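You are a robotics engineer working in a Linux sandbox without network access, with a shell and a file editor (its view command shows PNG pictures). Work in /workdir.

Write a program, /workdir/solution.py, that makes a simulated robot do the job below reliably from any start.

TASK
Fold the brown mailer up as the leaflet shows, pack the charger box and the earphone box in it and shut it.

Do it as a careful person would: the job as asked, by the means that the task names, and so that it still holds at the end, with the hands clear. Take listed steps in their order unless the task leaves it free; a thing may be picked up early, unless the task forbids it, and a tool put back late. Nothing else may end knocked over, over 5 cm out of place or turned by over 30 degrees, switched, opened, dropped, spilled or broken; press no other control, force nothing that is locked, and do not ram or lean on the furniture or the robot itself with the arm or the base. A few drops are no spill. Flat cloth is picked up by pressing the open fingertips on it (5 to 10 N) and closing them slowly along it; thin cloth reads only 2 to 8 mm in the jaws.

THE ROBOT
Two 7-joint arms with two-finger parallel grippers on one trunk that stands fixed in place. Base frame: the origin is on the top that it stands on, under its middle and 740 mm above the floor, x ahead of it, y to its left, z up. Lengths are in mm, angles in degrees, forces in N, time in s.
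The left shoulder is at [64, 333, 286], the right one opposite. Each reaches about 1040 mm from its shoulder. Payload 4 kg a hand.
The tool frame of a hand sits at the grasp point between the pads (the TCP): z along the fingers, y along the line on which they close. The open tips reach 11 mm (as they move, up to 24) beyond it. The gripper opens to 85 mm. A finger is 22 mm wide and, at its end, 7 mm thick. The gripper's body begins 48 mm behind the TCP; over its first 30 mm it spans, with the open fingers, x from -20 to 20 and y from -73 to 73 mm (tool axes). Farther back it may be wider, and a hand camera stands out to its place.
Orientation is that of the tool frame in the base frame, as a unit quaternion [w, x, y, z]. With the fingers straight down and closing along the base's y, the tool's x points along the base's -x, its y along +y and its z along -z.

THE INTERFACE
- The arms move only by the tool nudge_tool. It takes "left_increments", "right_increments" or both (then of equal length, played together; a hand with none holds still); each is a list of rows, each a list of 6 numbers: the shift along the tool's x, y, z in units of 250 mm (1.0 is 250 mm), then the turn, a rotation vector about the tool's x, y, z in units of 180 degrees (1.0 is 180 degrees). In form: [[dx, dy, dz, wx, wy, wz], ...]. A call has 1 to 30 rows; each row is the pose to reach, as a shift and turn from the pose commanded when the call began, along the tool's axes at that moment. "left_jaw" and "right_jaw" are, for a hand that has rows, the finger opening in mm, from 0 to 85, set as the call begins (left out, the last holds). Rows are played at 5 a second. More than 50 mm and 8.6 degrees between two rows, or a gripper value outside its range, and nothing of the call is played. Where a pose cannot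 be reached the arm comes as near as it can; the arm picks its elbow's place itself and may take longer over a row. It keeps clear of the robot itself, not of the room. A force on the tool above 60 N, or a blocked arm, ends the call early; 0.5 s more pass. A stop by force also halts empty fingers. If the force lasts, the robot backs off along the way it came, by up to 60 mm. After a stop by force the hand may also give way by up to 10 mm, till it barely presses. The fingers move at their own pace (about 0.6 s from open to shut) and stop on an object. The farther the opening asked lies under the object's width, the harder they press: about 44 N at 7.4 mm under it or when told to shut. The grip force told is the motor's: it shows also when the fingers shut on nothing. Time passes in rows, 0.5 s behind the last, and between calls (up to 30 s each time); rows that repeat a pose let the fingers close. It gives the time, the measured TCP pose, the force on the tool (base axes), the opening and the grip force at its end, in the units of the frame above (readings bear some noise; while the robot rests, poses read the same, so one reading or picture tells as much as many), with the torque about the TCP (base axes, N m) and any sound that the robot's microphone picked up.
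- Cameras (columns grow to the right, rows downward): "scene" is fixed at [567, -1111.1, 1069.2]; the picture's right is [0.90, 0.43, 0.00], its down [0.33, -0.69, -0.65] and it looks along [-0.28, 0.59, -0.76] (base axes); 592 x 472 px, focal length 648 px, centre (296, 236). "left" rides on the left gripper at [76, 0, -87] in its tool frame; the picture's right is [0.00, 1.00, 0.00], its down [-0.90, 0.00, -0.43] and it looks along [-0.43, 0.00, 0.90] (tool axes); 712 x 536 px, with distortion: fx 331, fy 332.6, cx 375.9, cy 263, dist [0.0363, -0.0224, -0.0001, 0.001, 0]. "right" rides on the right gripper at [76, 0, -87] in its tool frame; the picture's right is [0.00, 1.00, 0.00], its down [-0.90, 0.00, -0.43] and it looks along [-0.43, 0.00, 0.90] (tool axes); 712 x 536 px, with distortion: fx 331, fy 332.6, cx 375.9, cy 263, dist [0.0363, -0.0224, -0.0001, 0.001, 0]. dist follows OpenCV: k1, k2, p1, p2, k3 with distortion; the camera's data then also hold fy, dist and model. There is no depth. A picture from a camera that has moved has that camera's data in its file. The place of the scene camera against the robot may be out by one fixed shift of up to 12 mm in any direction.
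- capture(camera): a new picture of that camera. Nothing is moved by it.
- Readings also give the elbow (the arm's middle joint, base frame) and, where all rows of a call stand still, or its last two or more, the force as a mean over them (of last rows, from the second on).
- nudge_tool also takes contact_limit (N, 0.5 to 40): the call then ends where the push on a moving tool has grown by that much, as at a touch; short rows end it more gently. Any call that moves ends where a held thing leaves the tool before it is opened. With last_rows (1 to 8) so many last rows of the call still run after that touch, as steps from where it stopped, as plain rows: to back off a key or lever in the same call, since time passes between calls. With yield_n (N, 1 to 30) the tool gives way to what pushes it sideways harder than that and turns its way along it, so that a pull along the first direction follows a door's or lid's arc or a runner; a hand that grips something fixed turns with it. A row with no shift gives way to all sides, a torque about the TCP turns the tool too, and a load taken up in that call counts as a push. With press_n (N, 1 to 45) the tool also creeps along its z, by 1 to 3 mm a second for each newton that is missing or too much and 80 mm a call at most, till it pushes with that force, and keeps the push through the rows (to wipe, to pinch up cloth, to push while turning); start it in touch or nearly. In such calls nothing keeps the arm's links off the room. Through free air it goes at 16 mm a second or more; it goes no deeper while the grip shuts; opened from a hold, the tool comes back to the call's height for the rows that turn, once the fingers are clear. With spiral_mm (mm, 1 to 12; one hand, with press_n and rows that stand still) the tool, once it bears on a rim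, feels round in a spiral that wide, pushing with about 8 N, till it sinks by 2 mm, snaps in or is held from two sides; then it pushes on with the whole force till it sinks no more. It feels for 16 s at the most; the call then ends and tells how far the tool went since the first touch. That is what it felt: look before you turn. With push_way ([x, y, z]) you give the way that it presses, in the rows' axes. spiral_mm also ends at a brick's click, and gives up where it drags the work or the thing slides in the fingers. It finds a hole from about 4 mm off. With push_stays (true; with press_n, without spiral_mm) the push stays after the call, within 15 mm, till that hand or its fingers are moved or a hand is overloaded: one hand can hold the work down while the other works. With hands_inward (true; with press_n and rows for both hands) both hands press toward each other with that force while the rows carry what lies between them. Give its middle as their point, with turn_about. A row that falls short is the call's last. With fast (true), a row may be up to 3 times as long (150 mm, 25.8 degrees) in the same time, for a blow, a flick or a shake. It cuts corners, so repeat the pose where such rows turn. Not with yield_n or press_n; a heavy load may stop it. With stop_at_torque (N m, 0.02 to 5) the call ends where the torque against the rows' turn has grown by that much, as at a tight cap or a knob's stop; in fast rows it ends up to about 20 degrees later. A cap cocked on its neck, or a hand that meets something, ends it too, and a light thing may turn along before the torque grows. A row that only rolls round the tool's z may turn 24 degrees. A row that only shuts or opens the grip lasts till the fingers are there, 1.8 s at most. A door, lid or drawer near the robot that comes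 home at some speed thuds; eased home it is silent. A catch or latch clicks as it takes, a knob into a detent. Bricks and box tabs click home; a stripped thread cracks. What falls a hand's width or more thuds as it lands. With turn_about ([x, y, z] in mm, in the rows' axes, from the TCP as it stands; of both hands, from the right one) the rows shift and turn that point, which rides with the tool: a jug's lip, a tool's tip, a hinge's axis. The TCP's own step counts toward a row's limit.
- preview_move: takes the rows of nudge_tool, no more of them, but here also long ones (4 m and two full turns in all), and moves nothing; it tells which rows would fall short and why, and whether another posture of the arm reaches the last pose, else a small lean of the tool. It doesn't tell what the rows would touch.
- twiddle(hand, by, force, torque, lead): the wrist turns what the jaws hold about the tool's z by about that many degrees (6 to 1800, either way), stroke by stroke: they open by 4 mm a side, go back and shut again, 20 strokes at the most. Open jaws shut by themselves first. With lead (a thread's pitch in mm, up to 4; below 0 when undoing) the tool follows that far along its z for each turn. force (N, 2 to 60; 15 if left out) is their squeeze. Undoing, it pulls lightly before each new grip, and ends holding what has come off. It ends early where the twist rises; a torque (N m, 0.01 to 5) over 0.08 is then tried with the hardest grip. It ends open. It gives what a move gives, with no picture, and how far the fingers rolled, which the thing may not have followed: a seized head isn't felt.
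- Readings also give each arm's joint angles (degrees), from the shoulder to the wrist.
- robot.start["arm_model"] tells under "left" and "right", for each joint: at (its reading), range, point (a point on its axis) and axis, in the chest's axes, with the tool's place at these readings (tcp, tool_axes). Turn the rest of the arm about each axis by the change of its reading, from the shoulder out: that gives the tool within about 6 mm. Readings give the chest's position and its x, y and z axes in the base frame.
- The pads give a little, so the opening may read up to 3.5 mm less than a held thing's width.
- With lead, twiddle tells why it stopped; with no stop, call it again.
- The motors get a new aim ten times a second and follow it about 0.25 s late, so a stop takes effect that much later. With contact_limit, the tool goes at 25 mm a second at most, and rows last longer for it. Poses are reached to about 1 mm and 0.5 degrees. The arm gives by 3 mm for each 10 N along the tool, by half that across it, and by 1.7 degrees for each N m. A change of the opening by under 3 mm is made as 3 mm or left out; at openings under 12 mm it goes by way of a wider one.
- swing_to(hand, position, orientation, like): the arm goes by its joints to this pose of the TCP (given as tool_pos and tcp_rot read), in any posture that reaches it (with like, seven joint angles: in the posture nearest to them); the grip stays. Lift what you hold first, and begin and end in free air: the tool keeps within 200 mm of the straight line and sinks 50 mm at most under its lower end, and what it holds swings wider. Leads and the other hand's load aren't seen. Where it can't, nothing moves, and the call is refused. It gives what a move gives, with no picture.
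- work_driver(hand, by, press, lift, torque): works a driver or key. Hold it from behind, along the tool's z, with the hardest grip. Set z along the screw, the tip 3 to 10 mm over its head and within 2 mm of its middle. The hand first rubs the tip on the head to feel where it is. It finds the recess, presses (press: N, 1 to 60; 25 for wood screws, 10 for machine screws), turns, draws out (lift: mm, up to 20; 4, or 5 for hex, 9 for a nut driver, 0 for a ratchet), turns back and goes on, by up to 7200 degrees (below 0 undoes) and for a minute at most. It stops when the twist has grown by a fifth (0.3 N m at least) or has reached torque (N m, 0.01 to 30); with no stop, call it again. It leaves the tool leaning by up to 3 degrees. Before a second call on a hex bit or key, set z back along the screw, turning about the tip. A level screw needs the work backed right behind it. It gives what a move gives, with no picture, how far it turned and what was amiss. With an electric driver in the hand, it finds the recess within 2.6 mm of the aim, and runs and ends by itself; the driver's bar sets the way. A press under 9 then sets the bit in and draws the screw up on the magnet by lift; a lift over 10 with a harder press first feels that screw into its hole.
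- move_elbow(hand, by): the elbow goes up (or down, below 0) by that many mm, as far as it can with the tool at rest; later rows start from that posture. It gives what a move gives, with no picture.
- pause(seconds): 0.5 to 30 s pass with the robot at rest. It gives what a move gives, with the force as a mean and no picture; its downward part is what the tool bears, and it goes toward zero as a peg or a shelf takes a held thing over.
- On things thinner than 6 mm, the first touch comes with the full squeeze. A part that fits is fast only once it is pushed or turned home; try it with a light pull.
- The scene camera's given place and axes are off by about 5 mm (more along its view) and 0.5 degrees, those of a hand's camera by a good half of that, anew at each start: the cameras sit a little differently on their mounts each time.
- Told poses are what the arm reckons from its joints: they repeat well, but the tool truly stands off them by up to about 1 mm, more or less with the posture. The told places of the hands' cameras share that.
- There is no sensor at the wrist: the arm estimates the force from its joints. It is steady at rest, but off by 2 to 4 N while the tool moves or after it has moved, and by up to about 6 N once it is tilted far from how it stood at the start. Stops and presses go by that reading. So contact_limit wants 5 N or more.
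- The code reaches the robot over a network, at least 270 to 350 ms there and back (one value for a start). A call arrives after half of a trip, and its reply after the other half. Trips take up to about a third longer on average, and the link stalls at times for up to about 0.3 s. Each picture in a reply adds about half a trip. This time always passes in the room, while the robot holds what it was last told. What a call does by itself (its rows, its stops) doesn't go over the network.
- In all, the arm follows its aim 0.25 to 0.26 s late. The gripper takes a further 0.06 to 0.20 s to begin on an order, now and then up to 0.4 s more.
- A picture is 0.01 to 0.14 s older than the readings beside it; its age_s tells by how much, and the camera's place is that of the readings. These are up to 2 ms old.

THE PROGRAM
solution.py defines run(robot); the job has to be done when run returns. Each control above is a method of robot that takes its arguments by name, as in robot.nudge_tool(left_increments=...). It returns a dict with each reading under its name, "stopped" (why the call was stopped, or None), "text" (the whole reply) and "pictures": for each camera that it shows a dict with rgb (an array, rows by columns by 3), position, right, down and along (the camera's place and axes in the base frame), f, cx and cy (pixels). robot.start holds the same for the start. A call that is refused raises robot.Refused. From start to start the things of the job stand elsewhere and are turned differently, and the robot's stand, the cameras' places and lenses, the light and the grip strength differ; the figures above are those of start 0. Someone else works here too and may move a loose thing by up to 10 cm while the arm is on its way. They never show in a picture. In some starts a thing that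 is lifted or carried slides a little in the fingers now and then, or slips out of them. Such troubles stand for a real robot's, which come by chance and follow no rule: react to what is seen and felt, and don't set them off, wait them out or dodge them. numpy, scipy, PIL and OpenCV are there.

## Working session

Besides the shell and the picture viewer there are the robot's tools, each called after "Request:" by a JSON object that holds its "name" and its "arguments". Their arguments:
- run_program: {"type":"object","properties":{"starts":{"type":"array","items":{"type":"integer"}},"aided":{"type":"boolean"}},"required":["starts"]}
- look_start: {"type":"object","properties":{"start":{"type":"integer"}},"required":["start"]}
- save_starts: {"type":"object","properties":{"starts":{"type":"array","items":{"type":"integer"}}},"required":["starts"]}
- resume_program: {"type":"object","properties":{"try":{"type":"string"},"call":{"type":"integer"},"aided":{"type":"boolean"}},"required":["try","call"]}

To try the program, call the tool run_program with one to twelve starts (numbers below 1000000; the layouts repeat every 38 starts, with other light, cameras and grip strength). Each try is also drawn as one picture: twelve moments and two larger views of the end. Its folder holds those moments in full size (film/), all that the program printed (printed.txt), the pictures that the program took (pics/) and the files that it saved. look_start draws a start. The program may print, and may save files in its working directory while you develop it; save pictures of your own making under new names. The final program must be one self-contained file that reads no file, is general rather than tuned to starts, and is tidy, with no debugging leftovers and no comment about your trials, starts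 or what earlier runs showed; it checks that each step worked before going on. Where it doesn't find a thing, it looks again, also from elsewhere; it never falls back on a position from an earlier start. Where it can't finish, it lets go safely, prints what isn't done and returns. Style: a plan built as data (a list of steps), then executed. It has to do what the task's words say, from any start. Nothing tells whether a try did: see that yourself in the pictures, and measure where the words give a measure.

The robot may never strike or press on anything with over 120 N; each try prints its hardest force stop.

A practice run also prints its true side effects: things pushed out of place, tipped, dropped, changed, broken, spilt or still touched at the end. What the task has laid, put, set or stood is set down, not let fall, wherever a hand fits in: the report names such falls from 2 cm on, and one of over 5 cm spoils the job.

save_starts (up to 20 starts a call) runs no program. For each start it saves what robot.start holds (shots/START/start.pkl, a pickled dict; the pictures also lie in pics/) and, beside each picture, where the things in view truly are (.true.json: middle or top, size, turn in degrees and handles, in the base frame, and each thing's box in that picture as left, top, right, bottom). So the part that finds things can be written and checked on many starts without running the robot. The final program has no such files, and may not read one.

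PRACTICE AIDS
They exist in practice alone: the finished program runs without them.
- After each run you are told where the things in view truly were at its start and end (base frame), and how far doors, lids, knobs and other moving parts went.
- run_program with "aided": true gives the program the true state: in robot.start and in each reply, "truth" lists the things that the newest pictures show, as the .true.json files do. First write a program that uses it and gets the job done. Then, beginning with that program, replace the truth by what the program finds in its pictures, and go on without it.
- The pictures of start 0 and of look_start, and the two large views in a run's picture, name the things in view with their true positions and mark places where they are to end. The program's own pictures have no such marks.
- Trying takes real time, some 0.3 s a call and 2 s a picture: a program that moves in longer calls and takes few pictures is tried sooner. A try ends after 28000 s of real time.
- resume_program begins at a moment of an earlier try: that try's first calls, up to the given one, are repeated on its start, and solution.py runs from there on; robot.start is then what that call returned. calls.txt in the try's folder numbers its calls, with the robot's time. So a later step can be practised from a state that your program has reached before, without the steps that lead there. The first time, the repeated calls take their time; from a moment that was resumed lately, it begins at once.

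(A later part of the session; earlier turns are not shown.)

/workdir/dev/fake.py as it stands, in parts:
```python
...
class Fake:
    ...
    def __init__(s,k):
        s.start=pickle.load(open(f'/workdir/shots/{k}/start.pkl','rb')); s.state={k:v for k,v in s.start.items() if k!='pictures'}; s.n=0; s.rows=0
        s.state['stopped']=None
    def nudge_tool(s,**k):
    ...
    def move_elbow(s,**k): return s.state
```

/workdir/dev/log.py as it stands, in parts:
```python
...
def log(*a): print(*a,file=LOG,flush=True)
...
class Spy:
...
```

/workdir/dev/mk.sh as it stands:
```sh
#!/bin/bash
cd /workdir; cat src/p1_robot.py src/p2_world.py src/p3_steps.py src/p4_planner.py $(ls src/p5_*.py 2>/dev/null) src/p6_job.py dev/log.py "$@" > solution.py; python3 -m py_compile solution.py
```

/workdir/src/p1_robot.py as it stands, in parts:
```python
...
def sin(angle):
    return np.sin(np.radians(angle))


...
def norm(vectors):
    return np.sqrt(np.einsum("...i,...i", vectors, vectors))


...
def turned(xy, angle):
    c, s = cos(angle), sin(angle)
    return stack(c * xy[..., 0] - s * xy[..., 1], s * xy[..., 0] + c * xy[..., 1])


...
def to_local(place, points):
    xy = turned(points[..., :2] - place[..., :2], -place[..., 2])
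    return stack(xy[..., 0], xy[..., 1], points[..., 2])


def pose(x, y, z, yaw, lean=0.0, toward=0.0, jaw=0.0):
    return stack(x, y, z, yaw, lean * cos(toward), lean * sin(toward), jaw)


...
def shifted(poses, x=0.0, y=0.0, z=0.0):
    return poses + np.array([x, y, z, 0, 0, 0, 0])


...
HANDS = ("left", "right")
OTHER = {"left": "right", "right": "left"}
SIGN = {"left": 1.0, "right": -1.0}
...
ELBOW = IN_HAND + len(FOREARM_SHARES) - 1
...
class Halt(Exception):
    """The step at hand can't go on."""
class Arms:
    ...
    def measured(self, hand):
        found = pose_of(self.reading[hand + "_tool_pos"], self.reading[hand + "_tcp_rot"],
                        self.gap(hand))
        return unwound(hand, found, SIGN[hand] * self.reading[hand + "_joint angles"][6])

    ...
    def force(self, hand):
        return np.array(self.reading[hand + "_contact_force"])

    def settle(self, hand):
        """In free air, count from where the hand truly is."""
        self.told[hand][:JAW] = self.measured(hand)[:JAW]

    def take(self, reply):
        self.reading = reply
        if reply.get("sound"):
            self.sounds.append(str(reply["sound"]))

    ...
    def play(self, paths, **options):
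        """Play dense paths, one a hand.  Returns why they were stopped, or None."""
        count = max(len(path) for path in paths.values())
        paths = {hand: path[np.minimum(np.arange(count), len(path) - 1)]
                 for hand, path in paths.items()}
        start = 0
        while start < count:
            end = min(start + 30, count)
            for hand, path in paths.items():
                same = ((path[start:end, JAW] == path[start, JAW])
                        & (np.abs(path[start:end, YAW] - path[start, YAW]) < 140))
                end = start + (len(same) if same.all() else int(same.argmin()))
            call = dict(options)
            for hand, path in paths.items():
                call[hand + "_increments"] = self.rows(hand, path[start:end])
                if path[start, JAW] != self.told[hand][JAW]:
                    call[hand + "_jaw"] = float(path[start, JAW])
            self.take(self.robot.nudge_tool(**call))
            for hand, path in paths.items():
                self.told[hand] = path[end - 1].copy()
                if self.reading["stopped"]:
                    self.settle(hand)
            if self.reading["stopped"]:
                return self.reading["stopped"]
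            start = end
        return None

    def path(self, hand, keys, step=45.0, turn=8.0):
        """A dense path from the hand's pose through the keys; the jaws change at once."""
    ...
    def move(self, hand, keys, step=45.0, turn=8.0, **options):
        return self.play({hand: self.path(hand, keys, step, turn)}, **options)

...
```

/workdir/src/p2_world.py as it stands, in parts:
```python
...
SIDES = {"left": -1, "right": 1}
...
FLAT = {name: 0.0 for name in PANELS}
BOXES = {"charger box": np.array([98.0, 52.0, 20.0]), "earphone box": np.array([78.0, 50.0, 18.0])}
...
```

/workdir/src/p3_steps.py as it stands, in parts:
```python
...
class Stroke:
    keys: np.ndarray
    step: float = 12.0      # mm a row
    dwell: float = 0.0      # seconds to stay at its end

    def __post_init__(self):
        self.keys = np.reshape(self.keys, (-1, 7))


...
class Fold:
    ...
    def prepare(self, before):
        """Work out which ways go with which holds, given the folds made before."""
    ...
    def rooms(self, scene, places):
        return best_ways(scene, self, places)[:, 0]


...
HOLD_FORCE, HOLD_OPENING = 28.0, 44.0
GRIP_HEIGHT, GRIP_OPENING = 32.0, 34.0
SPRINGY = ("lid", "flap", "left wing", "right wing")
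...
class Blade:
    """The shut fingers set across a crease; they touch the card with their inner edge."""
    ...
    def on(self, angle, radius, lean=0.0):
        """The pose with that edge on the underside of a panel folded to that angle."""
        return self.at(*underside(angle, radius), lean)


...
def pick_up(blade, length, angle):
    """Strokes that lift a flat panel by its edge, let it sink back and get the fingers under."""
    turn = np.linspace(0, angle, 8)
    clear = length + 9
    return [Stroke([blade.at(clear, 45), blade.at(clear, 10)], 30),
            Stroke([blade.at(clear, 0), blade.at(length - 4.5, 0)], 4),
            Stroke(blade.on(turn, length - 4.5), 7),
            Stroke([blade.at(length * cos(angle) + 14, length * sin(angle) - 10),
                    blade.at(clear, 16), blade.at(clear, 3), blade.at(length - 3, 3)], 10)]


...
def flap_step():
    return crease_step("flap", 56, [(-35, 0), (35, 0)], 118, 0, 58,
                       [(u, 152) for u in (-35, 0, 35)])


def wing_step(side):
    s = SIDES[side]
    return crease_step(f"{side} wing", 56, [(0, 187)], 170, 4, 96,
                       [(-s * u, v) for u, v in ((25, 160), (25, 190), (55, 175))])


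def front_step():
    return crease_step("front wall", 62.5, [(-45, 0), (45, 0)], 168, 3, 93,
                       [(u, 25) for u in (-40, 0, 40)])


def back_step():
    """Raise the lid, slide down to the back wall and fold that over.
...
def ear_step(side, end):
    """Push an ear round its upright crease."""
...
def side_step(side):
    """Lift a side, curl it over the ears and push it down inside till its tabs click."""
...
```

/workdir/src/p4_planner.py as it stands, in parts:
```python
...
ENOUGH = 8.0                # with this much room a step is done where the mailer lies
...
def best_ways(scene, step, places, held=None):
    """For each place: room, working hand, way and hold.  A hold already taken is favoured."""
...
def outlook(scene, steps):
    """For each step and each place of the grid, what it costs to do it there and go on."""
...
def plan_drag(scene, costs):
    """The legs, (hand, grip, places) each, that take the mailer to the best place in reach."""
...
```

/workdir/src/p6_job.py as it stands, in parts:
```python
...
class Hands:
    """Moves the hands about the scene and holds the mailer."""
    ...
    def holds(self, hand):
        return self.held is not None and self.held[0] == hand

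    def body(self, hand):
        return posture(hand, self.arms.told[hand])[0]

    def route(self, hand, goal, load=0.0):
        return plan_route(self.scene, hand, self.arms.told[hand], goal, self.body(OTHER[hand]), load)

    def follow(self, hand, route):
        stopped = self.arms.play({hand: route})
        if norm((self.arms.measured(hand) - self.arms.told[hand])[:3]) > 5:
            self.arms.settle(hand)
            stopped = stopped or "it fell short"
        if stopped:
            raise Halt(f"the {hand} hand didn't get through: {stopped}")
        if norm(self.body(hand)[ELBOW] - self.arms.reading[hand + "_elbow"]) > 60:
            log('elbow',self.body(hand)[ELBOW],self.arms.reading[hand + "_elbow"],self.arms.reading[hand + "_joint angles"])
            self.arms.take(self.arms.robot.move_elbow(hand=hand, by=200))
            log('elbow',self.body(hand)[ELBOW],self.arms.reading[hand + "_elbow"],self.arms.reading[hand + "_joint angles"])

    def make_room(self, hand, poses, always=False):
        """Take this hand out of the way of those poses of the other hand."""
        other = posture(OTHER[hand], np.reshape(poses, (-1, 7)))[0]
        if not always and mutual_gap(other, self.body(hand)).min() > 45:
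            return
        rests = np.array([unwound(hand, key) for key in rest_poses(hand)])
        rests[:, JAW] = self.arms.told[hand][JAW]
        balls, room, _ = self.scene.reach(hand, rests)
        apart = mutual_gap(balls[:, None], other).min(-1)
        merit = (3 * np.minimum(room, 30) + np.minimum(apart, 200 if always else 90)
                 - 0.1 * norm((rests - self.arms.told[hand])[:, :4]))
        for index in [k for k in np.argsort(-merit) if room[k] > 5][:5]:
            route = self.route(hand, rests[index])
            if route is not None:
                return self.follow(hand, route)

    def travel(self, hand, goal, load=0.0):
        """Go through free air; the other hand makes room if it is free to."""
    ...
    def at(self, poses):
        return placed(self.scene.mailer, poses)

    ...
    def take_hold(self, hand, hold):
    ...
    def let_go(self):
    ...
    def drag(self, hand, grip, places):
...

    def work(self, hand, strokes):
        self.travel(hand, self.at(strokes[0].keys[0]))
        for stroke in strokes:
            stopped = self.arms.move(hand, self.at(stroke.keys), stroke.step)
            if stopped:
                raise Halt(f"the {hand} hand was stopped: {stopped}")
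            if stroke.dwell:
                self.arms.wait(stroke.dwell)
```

```bash
cd /workdir; cat dev/e3.py dev/e4.py dev/e5.py | cut -c1-240; ls runs; for d in runs/00[3-9]*; do echo $d; head -30 $d/printed.txt | cut -c1-200; done | head -150
```

```text
def run(robot):
    b=Bot(robot); c=np.array([298.6,-380.2,0]); yaw=-67.7; M=Rz(yaw)
    def P(u,v,z,R,tip=(0,0,TIP)): return (c+M@[u,v,z]-R@np.array(tip),R)
    def log(t,h='right',tip=(0,0,TIP)):
        p,R=b.meas(h); print(t,'F',M.T@b.last[h+'_contact_force'],tstr(b.last)[25:],b.last.get('sound',''))
    def now(n): return [x['now'] for x in b.last['truth'] if x['name'].endswith(n)][0]
    RL=tool(yaw+180,20,yaw+180)
    RR=tool(yaw)
    V=82
    b.go({'left':[(b.cmd['left'][0]+[-150,0,0],b.cmd['left'][1]),P(-40,70,200,RL),P(-40,70,15,RL),P(-40,70,10,RL)],'right':[P(165,V,150,RR),P(165,V,15,RR)]},jaw={'left':0,'right':0})
    b.go({'left':P(-40,70,-1,RL)},step=3); log('L','left')
    robot.capture(camera='scene')
    b.go({'right':P(165,V,0.8,RR)},step=5)
    b.go({'right':P(155,V,0.8,RR)},step=3); log('low')
    def arc(a,out=0):
        t=np.radians(a)
        if a<=90: return P(95+11+(50+out)*np.cos(t)+1.5*np.sin(t),V,max(1,50*np.sin(t)-10),RR)
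        return P(95+11+42*np.cos(t)+1.5*np.sin(t),V,1.5+42*np.sin(t)-1.5*np.cos(t),RR)
    b.go({'right':[P(95+11+49*np.cos(np.radians(a)),V,0.8+50*np.sin(np.radians(a)),RR) for a in range(3,31,3)]}); log('30')
    b.go({'right':[P(146,V,15,RR)]}); log('under')
    prev=30
    for A,w in ((60,0),(90,0),(90,10),(120,0),(150,0),(150,15),(175,0),(175,15),(180,0),(185,3)):
        b.go({'right':[arc(a) for a in range(prev,A+1,10)]+[arc(A)]}); log('at%d'%A)
        if w: b.last=robot.pause(seconds=w); log('  held')
        b.go({'right':[arc(a) for a in range(A,prev-1,-10)]+[arc(10,10)]},step=15); log('  back')
        b.last=robot.pause(seconds=5); log('  wait')
        prev=10
    b.last=robot.pause(seconds=30); log('  wait')
    b.last=robot.pause(seconds=30); log('  wait')
def run(robot):
    b=Bot(robot); c=np.array([298.6,-380.2,0]); yaw=-67.7; M=Rz(yaw)
    def P(u,v,z,R,tip=(0,0,TIP)): return (c+M@[u,v,z]-R@np.array(tip),R)
    def log(t,h='right',tip=(0,0,TIP)):
        p,R=b.meas(h); print(t,'F',M.T@b.last[h+'_contact_force'],tstr(b.last),b.last.get('sound',''))
    RL=tool(yaw+180,20,yaw+180)
    RR=tool(yaw)
    V=82
    b.go({'left':[(b.cmd['left'][0]+[-150,0,0],b.cmd['left'][1]),P(-40,70,200,RL),P(-40,70,15,RL),P(-40,70,10,RL)],'right':[P(165,V,150,RR),P(165,V,15,RR)]},jaw={'left':0,'right':0})
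    b.go({'left':P(-40,70,-1,RL)},step=3)
    robot.capture(camera='scene')
    b.go({'right':P(165,V,0.3,RR)},step=5)
    b.go({'right':P(153,V,0.3,RR)},step=3)
    def arc(a,L=50):
        t=np.radians(a); r=np.interp(a,[0,45,90,180],[L-3,L-3,L-14,L-10])
        return P(95+11+r*np.cos(t)+1.5*np.sin(t),V,max(.3,r*np.sin(t)-1.5*min(0,np.cos(t))*2),RR)
    b.go({'right':[arc(a) for a in range(5,171,5)]}); log('170')
    b.last=robot.pause(seconds=5)
    b.go({'right':[arc(a) for a in range(170,89,-10)]+[P(135,V,40,RR),P(135,V,70,RR)]}); log('rel')
    def rev(a,r=38):
        t=np.radians(a)
        return P(95-11+r*np.cos(t)-1.5*np.sin(t),V,1.5+r*np.sin(t)+1.5*np.cos(t),RR)
    for A,w in ((40,0),(0,0),(0,10)):
        b.go({'right':[P(60,V,70,RR),P(60,V,38,RR)]+[rev(a) for a in range(90,A-1,-10)]}); log('rev%d'%A)
        if w: b.last=robot.pause(seconds=w)
        b.go({'right':[rev(a) for a in range(A,91,10)]+[P(60,V,38,RR),P(60,V,70,RR)]}); log('  rel')
    b.go({'right':P(200,V,200,RR)})
    b.go({'left':P(-40,70,5,RL)},step=3); log('L','left')
    for k in range(1,7):
        b.go({'left':P(-40-10*k,70-35*k,5,RL)},step=8); log('drag%d'%k,'left')
    robot.capture(camera='scene')
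def run(robot):
    b=Bot(robot); c=np.array([298.6,-380.2,0]); yaw=-67.7; M=Rz(yaw)
    tip=[0,0,TIP]
    def P(u,v,z,R): return (c+M@[u,v,z]-R@np.array(tip),R)
    def log(t,h='right'):
        p,R=b.meas(h); print(t,(p+R@tip),'F',M.T@b.last[h+'_contact_force'],tstr(b.last),b.last.get('sound',''))
    RR=tool(yaw)
    for jaw,tz,z in ((0,24,1.5),(0,24,-3),(80,12,1),(80,12,-3),(40,21,0)):
        tip[2]=tz
        b.go({'right':[P(0,60,60,RR),P(0,60,15,RR)]},jaw={'right':jaw})
        b.go({'right':P(0,60,z,RR)},step=4); log('jaw%d'%jaw)
        b.go({'right':P(40,60,z,RR)},step=5); log(' slow')
        b.go({'right':P(0,60,z,RR)},step=20); log(' fast')
        if jaw:
            b.go({'right':P(0,60,z,Rz(-20)@RR)},astep=3); log(' turn')
            b.go({'right':P(0,60,z,RR)},astep=3); log(' turn')
        b.go({'right':[P(0,60,30,RR)]})
003_start18
004_start18
005_start18
006_start18
007_start18
008_start18
009_start18
010_start3
011_start3
012_start13
012_start2
012_start24
012_start6
013_start24
013_start6
014_start24
014_start6
runs/003_start18
time_s: 2.7
left_tool_pos: [454.1, -74.5, 342.4]
left_tcp_rot: [0.001, 0.0, 1.0, -0.001]
left_contact_force: [-0.2, -0.3, 0.1]
left_torque: [0.04, -0.03, 0.01]
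left_finger_gap: 85.3
left_grasp_force: 0.1
left_joint angles: [33.3, 39.7, -32.0, 47.4, 20.1, 96.9, 123.5]
left_elbow: [286.0, 189.0, 612.0]
right_tool_pos: [404.2, -350.3, 289.1]
right_tcp_rot: [-0.222, -0.003, 0.975, -0.001]
right_contact_force: [-0.3, 0.1, 0.2]
right_torque: [0.0, -0.12, 0.1]
right_finger_gap: 85.3
right_grasp_force: 0.1
right_joint angles: [13.9, 26.1, 25.3, 83.6, -5.8, 97.8, -167.6]
right_elbow: [244.1, -291.1, 661.9]
right joints allow a turn about the tool's z of: [10.0, -360.0]
chest position: [-0.0, -0.1, 285.8]
chest axes: [[1.0, 0.0, 0.0], [0.0, 1.0, 0.0], [0.0, 0.0, 1.0]]
dict_keys(['stopped', 'text', 'time_s', 'left_tool_pos', 'left_tcp_rot', 'left_contact_force', 'left_torque', 'left_finger_gap', 'left_grasp_force', 'left_joint angles', 'left_elbow', 'right_tool_pos'
taken dict_keys(['stopped', 'text', 'taken', 'truth', 'pictures'])
time_s: 5.3
left_tool_pos: [454.0, -74.8, 342.4]
left_tcp_rot: [0.002, 0.0, 1.0, -0.001]
left_contact_force: [0.0, -0.2, 0.0]
left_torque: [0.03, 0.0, 0.01]
left_finger_gap: 85.3
left_grasp_force: 0.0
left_joint angles: [33.3, 39.8, -32.0, 47.4, 20.1, 96.9, 123.5]
runs/004_start18
pre [244.7  -0.2  14.8] F [-1.5  0.2 -0.8] M[299, -380, 2] y-68.0 t0 
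preL [-40.    0.3  20.2] F [ 0.4 -0.5 -0.2] M[299, -380, 2] y-68.0 t0 
STOP stopped in row 9 (left hand): the force on the tool changed by as much as was asked; the commanded pose now lies on the row's line, as far along as the tool got
L [-39.7  -0.1   7.4] F [ 1.  -1.   0.7] M[299, -381, 2] y-68.0 t0 
L [-40.    0.2   7.4] F [ 0.9 -1.1  0.7] M[299, -381, 2] y-68.0 t0 
STOP stopped in row 10 (right hand): the force on the tool changed by as much as was asked; the commanded pose now lies on the row's line, as far along as the tool got
touch [245.2  -0.1  -0.3] F [-0.4 -0.6  1.8] M[299, -381, 2] y-68.0 t0 
time_s: 10.6
left_tool_pos: [280.7, -335.4, 29.9]
left_tcp_rot: [0.144, 0.549, 0.817, -0.097]
left_contact_force: [-0.4, -1.1, 0.0]
left_torque: [0.12, -0.09, -0.06]
left_finger_gap: 0.0
left_grasp_force: 33.1
left_joint angles: [55.7, 62.0, -34.9, 71.5, 51.1, 40.5, 142.5]
left_elbow: [273.0, 27.9, 
z-1 [245.1  -0.   -0.3] F [-0.9 -0.8  3.8] M[299, -381, 2] y-68.0 t0 
z0 [245.    0.   -0.3] F [-0.6 -0.5  1.7] M[299, -381, 2] y-68.0 t0 
z1 [245.1  -0.1   0.7] F [-1.2 -0.9  0.3] M[299, -381, 2] y-68.0 t0 
z2 [244.9   0.2   1.9] F [-1.6 -0.8 -0.3] M[299, -381, 2] y-68.0 t0 
z3 [244.6   0.1   2.9] F [-0.2 -1.1 -0.1] M[299, -381, 2] y-68.0 t0 
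u240 [239.2  -0.2   0.6] F [ 0.8 -0.6  0.5] M[299, -381, 2] y-68.0 t0 
u238 [237.6   0.1   0.8] F [1.  0.4 0.7] M[299, -381, 2] y-68.0 t0 
u237 [236.6  -0.1   0.4] F [ 0.8 -0.2  0.6] M[299, -381, 2] y-68.0 t0 
u236 [235.7   0.3   1. ] F [1.  0.3 0.1] M[299, -381, 2] y-68.0 t0 
u235 [235.   -0.2   1.8] F [2.3 0.8 1.1] M[299, -381, 2] y-68.0 t0 
u234 [234.6  -0.5   1.8] F [2.9 0.2 2.1] M[299, -381, 2] y-68.0 t0 
u233 [233.9  -0.5   2. ] F [ 2.8 -0.3  3.3] M[298, -380, 2] y-68.0 t0 
z4 [232.2  -0.6   2.5] F [ 0.6 -0.2  0.4] M[298, -380, 2] y-68.0 t0 
z8 [232.2  -0.5   7.1] F [-0.7 -1.  -2.2] M[298, -380, 2] y-68.0 t0 
runs/005_start18
L [-39.2   0.4   7.1] F [-0.7 -1.   5.5] M[299, -381, 2] y-68.0 t0 
low [249.8  -0.1   1.3] F [-1.  -0.6  0.5] M[299, -381, 2] y-68.0 t0 
u243 [243.1  -0.1   0.7] F [ 0.2 -1.5 -0.3] M[299, -381, 2] y-68.0 t0 
u241 [241.1   0.4   0.9] F [ 0.6 -0.7 -0.5] M[299, -381, 2] y-68.0 t0 
u240 [241.   -0.4   1.2] F [ 2.3  1.1 -0.9] M[299, -381, 2] y-68.0 t0 
u239 [240.9  -0.6   1.4] F [ 4.6  0.3 -0.8] M[299, -381, 2] y-68.0 t0 
u238 [240.   -0.3   1.9] F [ 3.9 -0.4  0. ] M[298, -380, 2] y-68.0 t0 
z3 [239.8  -0.7   3.7] F [ 3.1 -0.1 -0.3] M[298, -380, 2] y-68.0 t0 Ro=1 
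z6 [239.8  -0.7   6.7] F [ 3.3 -0.9 -0.7] M[298, -380, 2] y-68.0 t0 Ro=1 Rt=1 
z12 [238.8  -0.7  12.7] F [ 5.6 -2.3 -0.6] M[298, -380, 2] y-68.0 t0 Ri=2 Ro=2 Rt=3 
z18 [238.1  -0.7  18.8] F [ 4.4  0.1 -0.8] M[298, -380, 2] y-68.0 t0 Ri=4 Ro=3 Rt=5 
z25 [235.9  -0.7  25.9] F [5.8 0.5 0.6] M[298, -380, 2] y-68.0 t0 Ri=8 Ro=3 Rt=8 
z35 [231.1  -0.7  36.2] F [ 5.5 -0.4 -0.2] M[298, -380, 2] y-68.0 t0 Ri=13 Ro=2 Rt=13 
off [269.8  -0.3  80.8] F [-0.8  0.3  0.1] M[298, -380, 2] y-68.0 t0 
pre [240.   -0.1  10.2] F [-0.   0.4  0.3] M[298, -380, 2] y-68.0 t0 
STOP stopped in row 9 (right hand): the force on the tool changed by as much as was asked; the commanded pose now lies on the row's line, as far along as the tool got
touch [240.6  -0.7  -1. ] F [-0.9 -1.4  2.1] M[298, -380, 2] y-68.0 t0 
u240 [239.9   0.2  -0.3] F [-0.1 -1.8  1.2] M[298, -380, 2] y-68.0 t0 
u232 [230.9   0.8  -0.4] F [ 1.5 -0.7 -0.5] M[298, -380, 2] y-68.0 t0 
u230 [229.1   0.7  -0.2] F [ 1.2 -0.3  0. ] M[298, -380, 2] y-68.0 t0 
u229 [228.1   1.3  -0.4] F [ 0.9 -0.4 -0.5] M[298, -380, 2] y-68.0 t0 
u228 [227.5   0.4  -0.5] F [ 1.3 -0.2  0.1] M[298, -379, 2] y-68.0 t0 
u227 [226.6   0.2  -0.2] F [ 2.4 -0.1  0. ] M[298, -379, 2] y-68.0 t0 
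z3 [226.1   0.9   1.9] F [ 0.2 -0.8  0.2] M[297, -378, 2] y-68.0 t0 
z6 [226.3   0.5   4.5] F [-0.5  0.1  0.6] M[297, -378, 2] y-68.0 t0 
z12 [225.4   0.8  11.3] F [-2.3 -0.9 -0.8] M[297, -378, 2] y-68.0 t0 
z18 [223.4   0.5  16.7] F [-0.6 -0.9 -0.9] M[297, -378, 2] y-68.0 t0 
z25 [221.3   0.8  24.4] F [-1.1 -0.6 -0.8] M[297, -378, 2] y-68.0 t0 
z35 [216.    0.9  33.9] F [-0.6 -0.5 -0.9] M[297, -378, 2] y-68.0 t0 
runs/006_start18
L [-38.8  70.5   6.9] F [-4.  -0.7  9.9] M[299, -381, 2] y-68.0 t0 
low [158.4  82.7   2.9] F [ 6.7 -0.6 -0.3] M[299, -381, 2] y-68.0 t0 Rbe=1 
30 [150.8  82.3  28.2] F [ 4.8 -0.7  1.3] M[298, -380, 2] y-68.0 t0 Rbe=30 
at60 [140.6  82.5  39.9] F [10.5 -3.  10. ] M[298, -380, 2] y-68.0 t0 Rbe=47 
  back [156.   82.5  16.3] F [ 6.5 -1.   2.9] M[298, -380, 2] y-68.0 t0 Rbe=16 
  wait [156.   82.5  16.2] F [ 6.5 -0.9  2.8] M[298, -380, 2] y-68.0 t0 Rbe=16 
at90 [111.5  82.3  52.6] F [ 3.5 -4.6 24.3] M[298, -380, 2] y-68.0 t0 Rbe=83 
  back [154.4  82.6  21.3] F [ 4.9 -0.5  4.8] M[298, -380, 2] y-67.0 t0 Rbe=21 
  wait [154.5  82.7  20.4] F [ 4.5 -0.4  4.3] M[298, -380, 2] y-67.0 t0 Rbe=21 
at110 [91.4 82.5 51.3] F [-5.2 -2.5 22.7] M[299, -380, 2] y-67.0 t0 Rbe=105 
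  back [148.4  82.7  31.6] F [ 4.4 -0.8  5.6] M[299, -380, 2] y-67.0 t0 Rbe=35 
  wait [148.4  82.7  31.6] F [ 4.4 -0.8  5.6] M[299, -380, 2] y-67.0 t0 Rbe=35 
at130 [80.  81.6 35.6] F [-0.2 -1.5  2. ] M[299, -381, 2] y-67.0 t0 Rbe=129 
  back [131.7  81.7  33.8] F [-2.  -0.6 -0.2] M[299, -381, 2] y-67.0 t0 Rbe=67 
  wait [131.6  81.6  33.8] F [-2.1 -0.6 -0.2] M[299, -381, 2] y-67.0 t0 Rbe=67 
at150 [69.6 81.9 24.2] F [0.3 0.5 2. ] M[299, -381, 2] y-67.0 t0 Rbe=150 
  back [115.4  81.7  39.3] F [-0.6 -1.4  0.1] M[299, -381, 2] y-67.0 t0 Rbe=82 
  wait [115.4  81.8  39.5] F [-0.6 -1.4  0. ] M[299, -381, 2] y-67.0 t0 Rbe=82 
at170 [64.7 81.8 11. ] F [ 0.8 -0.7  1.5] M[299, -381, 2] y-67.0 t0 Rbe=168 
  back [100.1  81.8  43.5] F [-0.9  0.  -0.4] M[299, -381, 2] y-67.0 t0 Rbe=101 
  wait [100.   81.8  43.6] F [-0.9  0.1 -0.6] M[299, -381, 2] y-67.0 t0 Rbe=101 
  wait [100.   81.8  43.5] F [-0.9 -0.2 -0.5] M[299, -381, 2] y-67.0 t0 Rbe=101 
runs/007_start18
L F [-4.  -0.5 10.2]  
low F [ 6.  -1.3  0.1]  Rbe=1 
30 F [ 5.1 -0.7  1.5]  Rbe=30 
under F [ 8.5 -0.8  4.1]  Rbe=18 
at60 F [ 9.6 -1.7  7.1]  Rbe=45 
  back F [-0.6  0.5  0.6]  Rbe=14 
  wait F [-0.7  0.5  0.6]  Rbe=14 
at90 F [1.4 0.8 0.5]  Rbe=86 
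  back F [-1.3 -0.   0.9]  Rbe=43 
  wait F [-1.4 -0.1  0.9]  Rbe=43 
at90 F [ 1.1 -0.   0.2]  Rbe=86 
  held F [ 1.1 -0.   0.1]  Rbe=86 
  back F [-2.   1.2  0.5]  Rbe=49 
  wait F [-1.4  0.9  0.5]  Rbe=49 
at120 F [ 0.7 -0.1  1.1]  Rbe=116 
  back F [-2.1  0.2  0.7]  Rbe=59 
  wait F [-2.2  0.1  0.7]  Rbe=59 
at150 F [0.8 0.4 1. ]  Rbe=147 
  back F [-0.7 -0.1  1.3]  Rbe=76 
  wait F [-0.8  0.1  0.8]  Rbe=76 
at150 F [ 0.1 -0.6  0.1]  Rbe=147 
  held F [-0.  -0.6  0.2]  Rbe=147 
  back F [-1.5 -1.1  0. ]  Rbe=87 
  wait F [-1.5 -1.5  0.1]  Rbe=87 
at175 F [ 1.6 -1.   5.6]  Rbe=172 
  back F [-0.9 -0.1  1.9]  Rbe=94 
  wait F [-0.6 -0.1  1.4]  Rbe=94 
at175 F [-0.1 -2.2  4.3]  Rbe=172 
  held F [-1.  -1.7  4.1]  Rbe=172 
  back F [-1.6 -0.4  1.5]  Rbe=103 
runs/008_start18
170 F [0.4 0.3 2.6] M[300, -383, 2] y-67.0 t0 Rbe=169 
rel F [-0.9  0.  -0.3] M[300, -383, 2] y-67.0 t0 Rbe=100 
rev40 F [-1.2 -0.7 -0.4] M[300, -383, 2] y-67.0 t0 Rbe=43 
```

```bash
cd /workdir; cat > dev/a0.py <<'E'

W={6:((10,100,90.),(-250,150,90.)),24:((363,-259,-45.),(455,-26,-42.))}
def truth_look(J,robot,cams=('scene',)):
    for cam in cams: robot.capture(camera=cam)
    t={x['name']:x for x in robot.truth}
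    if 'brown mailer' in t:
        m=t['brown mailer']; J.scene.mailer=np.array([*m['centre'][:2],m['yaw']],float)
    for n in BOXES:
        if n in t: J.scene.boxes[n]=np.array([*t[n]['centre'][:2],t[n]['yaw']],float)
def setup(robot):
    robot=Spy(robot); J=Hands(robot); sc=J.scene
    truth_look(J,robot,())
    a=J.arms
    a.play({h:a.path(h,[shifted(a.told[h],z=330-a.told[h][Z]),pose(380,170*SIGN[h],330,-90*SIGN[h],0,0,85)]) for h in HANDS})
    for h in HANDS: a.settle(h)
    k=6 if sc.mailer[1]>0 else 24
    sc.table,sc.leaflet=map(np.array,W[k])
    return robot,J,sc,a
def state(J,hand,tag=''):
    m=J.arms.measured(hand); t=J.arms.told[hand]; pl=J.scene.mailer
    log('     ',tag,'tip',to_local(pl,m[:3]),'told',to_local(pl,t[:3]),'lean',turned(m[4:6],-pl[2]),'F',to_local(pl*[0,0,1],J.arms.force(hand)),'Fo',to_local(pl*[0,0,1],J.arms.force(OTHER[hand])))
E
cat > dev/a2.py <<'E'
def run(robot):
    robot,J,sc,a=setup(robot)
    J.take_hold('right',pose(-30,25,8*sin(16)-1,90,16,90,44)); truth_look(J,robot)
    hand='left'; L=62.5
    J.travel(hand,J.at(Blade((40,-56.5),-90,True,0).at(L+9,45)))
    for pre,z0,lean,step in ((4.5,0,0,3),(7,0,0,3),(7,0,0,7),(7,-1,-3,3),(10,0,0,3)):
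        b=Blade((40,-56.5),-90,True,0)
        log('--',pre,z0,lean,step)
        a.move(hand,J.at(np.array([b.at(L+9,20),b.at(L+9,z0,lean)])),6); state(J,hand,'down')
        a.move(hand,J.at(b.at(L-pre,z0,lean)),4); state(J,hand,'push')
        for angles in ((0,3),(3,7),(7,15)):
            a.move(hand,J.at(b.on(np.array(angles),L-pre,lean)[1:]),step); state(J,hand,angles[1])
        a.move(hand,J.at(b.at(L+12,20)),8)
        truth_look(J,robot)
E
dev/mk.sh dev/a0.py dev/a2.py
```

```text
(no output)
```

Request:
{"name": "run_program", "arguments": {"starts": [6], "aided": true}}

```text
start 6: the program ran to its end; ended at 74 s after 43 calls; force stops 0; side effects: ml box is still touched; picture: runs/015_start6/film.png
truly, at the start (base frame, mm): brown mailer middle [224.0, 64.0, 2.0], turned 57.0 degrees; charger box middle [18.0, -229.0, 10.0], turned 14.0 degrees; brown mailer inside top [221.0, 67.0, 3.0], turned 57.0 degrees; earphone box middle [182.0, 334.0, 9.0], turned 122.0 degrees; brown mailer right inner wall middle [332.0, 231.0, 2.0], turned to 0.0 degrees (shut 90.0, open 0.0); brown mailer right wall top middle [314.0, 203.0, 2.0], turned to 0.0 degrees (shut 90.0, open 0.0); brown mailer right outer wall middle [295.0, 173.0, 2.0], turned to -0.0 degrees (shut 90.0, open 0.0); brown mailer front wall middle [297.0, 17.0, 2.0], turned to 0.0 degrees (shut 90.0, open 0.0); brown mailer right front ear middle [362.0, 118.0, 2.0], turned to -0.0 degrees (shut 90.0, open 0.0); brown mailer right back ear middle [216.0, 212.0, 2.0], turned to 0.0 degrees (shut 90.0, open 0.0); brown mailer left front ear middle [231.0, -83.0, 2.0], turned to -0.0 degrees (shut 90.0, open 0.0); brown mailer left outer wall middle [153.0, -45.0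, 2.0], turned to -0.0 degrees (shut 90.0, open 0.0); brown mailer right lid wing middle [137.0, 252.0, 2.0], turned to 0.0 degrees (shut 90.0, open 0.0); brown mailer left wall top middle [134.0, -74.0, 2.0], turned to 0.0 degrees (shut 90.0, open 0.0); brown mailer back wall middle [150.0, 112.0, 2.0], turned to -0.0 degrees (shut 90.0, open 0.0); brown mailer left inner wall middle [115.0, -103.0, 2.0], turned to 0.0 degrees (shut 90.0, open 0.0)
truly, at the end (base frame, mm): brown mailer middle [218.0, 72.0, 2.0], turned 61.0 degrees; charger box middle [18.0, -229.0, 10.0], turned 14.0 degrees; brown mailer inside top [214.0, 74.0, 3.0], turned 61.0 degrees; brown mailer back wall middle [141.0, 115.0, 2.0], turned to 0.1 degrees (shut 90.0, open 0.0); brown mailer front wall middle [294.0, 29.0, 2.0], turned to -0.0 degrees (shut 90.0, open 0.0); brown mailer right front ear middle [352.0, 134.0, 2.0], turned to 0.0 degrees (shut 90.0, open 0.0); brown mailer left outer wall middle [154.0, -42.0, 2.0], turned to 0.0 degrees (shut 90.0, open 0.0); brown mailer left back ear middle [83.0, 9.0, 2.0], turned to 0.1 degrees (shut 90.0, open 0.0); brown mailer left wall top middle [137.0, -72.0, 2.0], turned to -0.0 degrees (shut 90.0, open 0.0); brown mailer lid middle [66.0, 157.0, 2.0], turned to -0.1 degrees (shut 90.0, open 0.0); brown mailer left front ear middle [234.0, -75.0, 2.0], turned to 0.0 degrees (shut 90.0, open 0.0); brown mailer right back ear middle [201.0, 219.0, 2.0], turned to 0.0 degrees (shut 90.0, open 0.0); brown mailer right outer wall middle [282.0, 185.0, 2.0], turned to 0.4 degrees (shut 90.0, open 0.0); brown mailer left lid wing middle [11.0, 61.0, 2.0], turned to 0.0 degrees (shut 90.0, open 0.0); brown mailer left inner wall middle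 [120.0, -102.0, 2.0], turned to -0.0 degrees (shut 90.0, open 0.0); brown mailer right wall top middle [299.0, 215.0, 2.0], turned to -0.0 degrees (shut 90.0, open 0.0)
truly, parts that move: brown mailer right inner wall turns from 90 (shut) to 0 (open) degrees: 0 at the start, 0 to 0 on the way, 0 at the end; brown mailer right wall top turns from 90 (shut) to 0 (open) degrees: 0 at the start, 0 to 0 on the way, -0 at the end; brown mailer right outer wall turns from 90 (shut) to 0 (open) degrees: -0 at the start, -0 to 0.4 on the way, 0.4 at the end; brown mailer front wall turns from 90 (shut) to 0 (open) degrees: 0 at the start, 0 to 12.9 on the way, -0 at the end; brown mailer right front ear turns from 90 (shut) to 0 (open) degrees: -0 at the start, -0 to -0 on the way, 0 at the end; brown mailer right back ear turns from 90 (shut) to 0 (open) degrees: 0 at the start, 0 to 0 on the way, 0 at the end; brown mailer left front ear turns from 90 (shut) to 0 (open) degrees: -0 at the start, -0 to -0 on the way, 0 at the end; brown mailer left outer wall turns from 90 (shut) to 0 (open) degrees: -0 at the start, -0 to 0.2 on the way, 0 at the end
```

```bash
cd /workdir; cat runs/015_start6/log.txt | sed -e 's/nudge.*r\[[^]]*\]//' | awk '/^  #/{printf "%s",$0; next}{print}' | sed -e 's/  */ /g' | cut -c1-220
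```

```text
 #1 4s M224,64,2 y57 t0 #2 9s M224,64,2 y57 t0 #3 14s M224,64,2 y57 t0 #4 18s M224,64,2 y57 t0 #5 20s M224,64,2 y57 t0 #6 23s M224,64,2 y57 t0 #8 26s M224,64,2 y57 t0 -- 4.5 0 0 3
 #9 29s M224,64,2 y57 t0 down tip [ 40.6 -138.6 0.4] told [ 40. -139. 0.] lean [ 0.1 -0.3] F [1.3 1.3 0.2] Fo [-3.5 -1.6 26.1]
 #10 30s M223,65,2 y57 t0 push tip [ 40.5 -129.5 1.5] told [ 40. -125.5 0. ] lean [-0. 0.5] F [ 3.3 -6.7 -1.1] Fo [-3.4 -1.2 25.9]
 #11 32s M223,65,2 y57 t0 F=2 3 tip [ 41. -129. 3.6] told [ 40. -125.5 3. ] lean [-0.1 0.4] F [ 3.9 -6.5 -2.7] Fo [-3.5 -0.9 25.9]
 #12 33s M223,65,2 y57 t0 F=6 7 tip [ 41.1 -128.3 7.3] told [ 40. -125.3 7.1] lean [-0.1 0.4] F [ 3.6 -5.3 -3.1] Fo [-3.3 -0.7 25.9]
 #13 34s M223,65,2 y58 t0 F=11 15 tip [ 40.7 -126.6 15.2] told [ 40. -123.9 15.1] lean [0. 0.4] F [ 1.6 -4.8 -2.3] Fo [-3.2 -0.4 25.8]
 #14 36s M223,65,2 y58 t0 -- 7 0 0 3
 #16 38s M223,65,2 y58 t0 down tip [ 40.5 -138.5 0.5] told [ 40. -139. 0.] lean [-0. -0.3] F [ 0.8 -0.4 2.5] Fo [-3.3 -0.3 25.9]
 #17 40s M222,67,2 y58 t0 push tip [ 41.7 -128.1 1.5] told [ 40. -123. 0.] lean [-0. 0.6] F [ 4.4 -7.2 1. ] Fo [-4.1 0.7 24.9]
 #18 41s M222,67,2 y58 t0 F=2 3 tip [ 41.7 -128.1 4.1] told [ 40. -123. 2.9] lean [-0.1 0.7] F [ 4.2 -6.9 -1.1] Fo [-4.1 0.7 25.3]
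 #19 42s M222,67,2 y58 t0 F=6 7 tip [ 41.5 -127.6 7.7] told [ 40. -122.8 6.8] lean [-0.1 0.7] F [ 4.3 -6.5 -2. ] Fo [-4.1 1. 25.1]
 #20 44s M221,67,2 y58 t0 F=12 15 tip [ 41.4 -126.2 15.1] told [ 40. -121.5 14.4] lean [-0.1 0.7] F [ 4.3 -5.8 -4. ] Fo [-4.2 1. 25.2]
 #21 45s M221,67,2 y58 t0 -- 7 0 0 7
 #23 47s M221,67,2 y58 t0 down tip [ 40.3 -138.6 0.6] told [ 40. -139. 0.] lean [ 0.1 -0.2] F [2.6 1. 1.9] Fo [-4.2 1.2 25.1]
 #24 49s M221,68,2 y59 t0 push tip [ 41.7 -129. 1.4] told [ 40. -123. 0.] lean [0. 0.7] F [ 3.4 -8.6 -0.9] Fo [-4. 1.4 24.6]
 #25 50s M221,68,2 y59 t0 F=2 3 tip [ 41.7 -128.7 3.7] told [ 40. -123. 2.9] lean [-0.1 0.7] F [ 4.5 -8.3 -1.8] Fo [-4. 1.4 24.8]
 #26 51s M221,68,2 y59 t0 F=6 7 tip [ 41.8 -128.4 7.7] told [ 40. -122.8 6.8] lean [-0.1 0.7] F [ 4.3 -6.6 -3.4] Fo [-4.1 1.6 24.8]
 #27 53s M220,68,2 y59 t0 F=12 15 tip [ 42. -126.8 15. ] told [ 40. -121.5 14.4] lean [-0.1 0.7] F [ 4.7 -7.5 -4. ] Fo [-4. 1.9 24.7]
 #28 54s M220,69,2 y59 t0 -- 7 -1 -3 3
 #30 56s M220,69,2 y59 t0 down tip [ 40.4 -138.6 0.7] told [ 40. -139. -0.4] lean [-0.2 2.7] F [1.2 1.8 3.6] Fo [-4.1 2. 24.7]
 #31 58s M219,70,2 y60 t0 push tip [ 41.7 -129.2 1.6] told [ 40. -123. -0.4] lean [-0.2 3.7] F [ 4.7 -10.8 -1.8] Fo [-4. 3. 23.9]
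 #32 59s M219,70,2 y60 t0 F=2 3 tip [ 41.8 -128.9 4.3] told [ 40. -123. 3.5] lean [-0.4 3.7] F [ 6. -9.1 -2.8] Fo [-4.2 3.1 24.1]
 #33 61s M219,70,2 y60 t0 F=6 7 tip [ 41.7 -128.4 8.2] told [ 40. -122.8 7.4] lean [-0.3 3.6] F [ 3.4 -8.3 -2.7] Fo [-4.2 3.2 24.1]
 #34 62s M219,70,2 y60 t0 F=12 15 tip [ 41.7 -127. 15.8] told [ 40. -121.5 15. ] lean [-0.4 3.7] F [ 4. -8.8 -4. ] Fo [-4.2 3.3 24.2]
 #35 64s M219,70,2 y60 t0 -- 10 0 0 3
 #37 66s M219,70,2 y60 t0 down tip [ 40.9 -138.3 0.6] told [ 40. -139. 0.] lean [-0. -0.4] F [2.6 1.3 2.1] Fo [-4.2 3.5 24. ]
 #38 68s M218,71,2 y60 t0 F=1 push tip [ 41.6 -128.8 2.3] told [ 40. -120. 0.] lean [0.1 1.1] F [ 4.2 -11.7 -0.5] Fo [-4.3 4.3 23.6]
 #39 69s M218,71,2 y61 t0 F=3 3 tip [ 41.7 -128.4 4.5] told [ 40. -120. 2.7] lean [0.1 1.1] F [ 5.5 -11.4 -1.8] Fo [-4.5 4.6 23.7]
 #40 70s M218,71,2 y61 t0 F=6 7 tip [ 42. -127.5 7.9] told [ 40. -119.8 6.4] lean [-0.1 0.9] F [ 5.4 -11.3 -2.1] Fo [-4.5 4.8 23.6]
 #41 72s M218,72,2 y61 t0 F=12 15 tip [ 42.3 -126.3 15.1] told [ 40. -118.6 13.6] lean [-0.1 0.9] F [ 7.2 -11.1 -2.8] Fo [-4.5 4.9 23.5]
 #42 73s M218,72,2 y61 t0 
```

```bash
cd /workdir; python3 - <<'E'
p='/workdir/src/p3_steps.py'; s=open(p).read()
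s=s.replace('''    dwell: float = 0.0      # seconds to stay at its end
''','''    dwell: float = 0.0      # seconds to stay at its end
    feels: bool = False     # it ends bearing on an edge of the card
''')
s=s.replace('''            Stroke([blade.at(clear, 0), blade.at(length - 4.5, 0)], 4),
            Stroke(blade.on(turn, length - 4.5), 7),''','''            Stroke([blade.at(clear, -1.5), blade.at(length - BEARING, -1.5)], 4, feels=True),
            Stroke(blade.on(turn, length - BEARING), 7),''')
s=s.replace('''GRIP_HEIGHT,''','''BEARING = 5.0               # the arm is bent back this far when an edge is lifted
GRIP_HEIGHT,''',1)
open(p,'w').write(s)
p='/workdir/src/p6_job.py'; s=open(p).read()
a=s.index("    def follow("); b=s.index("    def make_room")
s=s[:a]+'''    def follow(self, hand, route):
        stopped = self.arms.play({hand: route})
        if not stopped and norm(self.body(hand)[ELBOW] - self.arms.reading[hand + "_elbow"]) > 70:
            self.arms.take(self.arms.robot.move_elbow(hand=hand, by=200))
        self.arms.settle(hand)
        if stopped or norm((self.arms.told[hand] - route[-1])[:3]) > 10:
            raise Halt(f"the {hand} hand didn't get through: {stopped or 'it fell short'}")

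'''+s[b:]
s=s.replace('''            if stroke.dwell:
''','''            if stroke.feels:
                self.bear_on_edge(hand, stroke)
            if stroke.dwell:
''')
s=s.replace('''    def work(self''','''    def bear_on_edge(self, hand, stroke):
        """Push on till the card's edge bends the arm back; that also tells where the edge is."""
        way = np.diff(self.at(stroke.keys)[:, :2], axis=0)[-1]
        way /= norm(way)
        for _ in range(4):
            missing = BEARING - (self.arms.told[hand] - self.arms.measured(hand))[:2] @ way
            self.scene.mailer = self.scene.mailer + [*(missing * way), 0]
            if missing < 1.2:
                return
            self.arms.move(hand, self.at(stroke.keys[-1]), 3)
        raise Halt("the card's edge wasn't felt")

    def work(self''')
open(p,'w').write(s)
p='/workdir/src/p1_robot.py'; s=open(p).read()
s=s.replace('''                if self.reading["stopped"]:
                    self.settle(hand)''','''                if self.reading["stopped"] or f"{hand} hand out of reach" in self.reading["text"]:
                    self.settle(hand)''')
open(p,'w').write(s)
p='/workdir/dev/fake.py'; s=open(p).read()
s=s.replace("s.state['stopped']=None","s.state['stopped']=None; s.state['text']=''")
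open(p,'w').write(s)
E
cat > dev/a1.py <<'E'
def run(robot):
    robot,J,sc,a=setup(robot)
    f,fr=flap_step(),front_step()
    for s in(f,fr): s.prepare(FLAT)
    r=[s.rooms(sc,sc.mailer[None])[0] for s in(f,fr)]
    first=[front_step(),flap_step(),wing_step('left'),wing_step('right')] if r[1]>r[0] else [flap_step(),wing_step('left'),wing_step('right'),front_step()]
    steps=first+[back_step()]+[ear_step(s,e) for s in SIDES for e in('front','back')]+[side_step(s) for s in ('right','left')]
    f=FLAT
    for s in steps: s.prepare(f); f=s.after
    costs=outlook(sc,steps)
    for s in steps:
      try:
        log('==',s.name)
        b=best_ways(sc,s,sc.mailer[None],J.held)[0]
        if b[0]<ENOUGH and s is not steps[0]:
            for leg in plan_drag(sc,costs[s.name]):
                log(' drag',leg[0],leg[1],leg[2][-1]); J.drag(*leg)
            J.let_go(); truth_look(J,robot)
            b=best_ways(sc,s,sc.mailer[None],J.held)[0]
        hand=HANDS[int(b[1])]; way=s.ways[int(b[2])]; hold=s.holds[int(b[3])]
        log(' room',b[0],hand,'hold',hold,'way',way[1].keys[0])
        J.take_hold(OTHER[hand],hold); truth_look(J,robot,('scene',OTHER[hand])); log(' work')
        J.work(hand,way); sc.folds=s.after; truth_look(J,robot,('scene',hand))
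      except Halt as e:
        log('HALT',e); print('HALT',s.name,e); break
E
cat > dev/lg.sh <<'E'
#!/bin/bash
# compact log view: only changed hinge values
python3 - "$@" <<'P'
import sys,re
for f in sys.argv[1:]:
    print('#####',f); last={}
    for l in open(f'/workdir/runs/{f}/log.txt'):
        l=l.rstrip()
        if l.startswith('  #'):
            cur=dict(re.findall(r' (\w+)=(-?\d+)',l)); m=re.search(r'M-?\d+,\S+ y\S+ t\S+',l)
            l2=re.sub(r' \w+=-?\d+','',l)
            if m:
                if last.get('M')==m.group(0): l2=l2.replace(m.group(0),'')
                cur['M']=m.group(0)
            ch=[f'{k}={v}' for k,v in cur.items() if k!='M' and abs(int(v)-int(last.get(k,0)))>=2]
            for k,v in cur.items():
                if k=='M' or f'{k}={v}' in ch: last[k]=v
            l=re.sub(' +',' ',l2.replace('nudge','').replace('; the commanded pose is now the measured one','')+' '+' '.join(ch))
        print(l[:230])
P
E
chmod +x dev/lg.sh; dev/mk.sh dev/a0.py dev/a1.py
```

```text
(no output)
```

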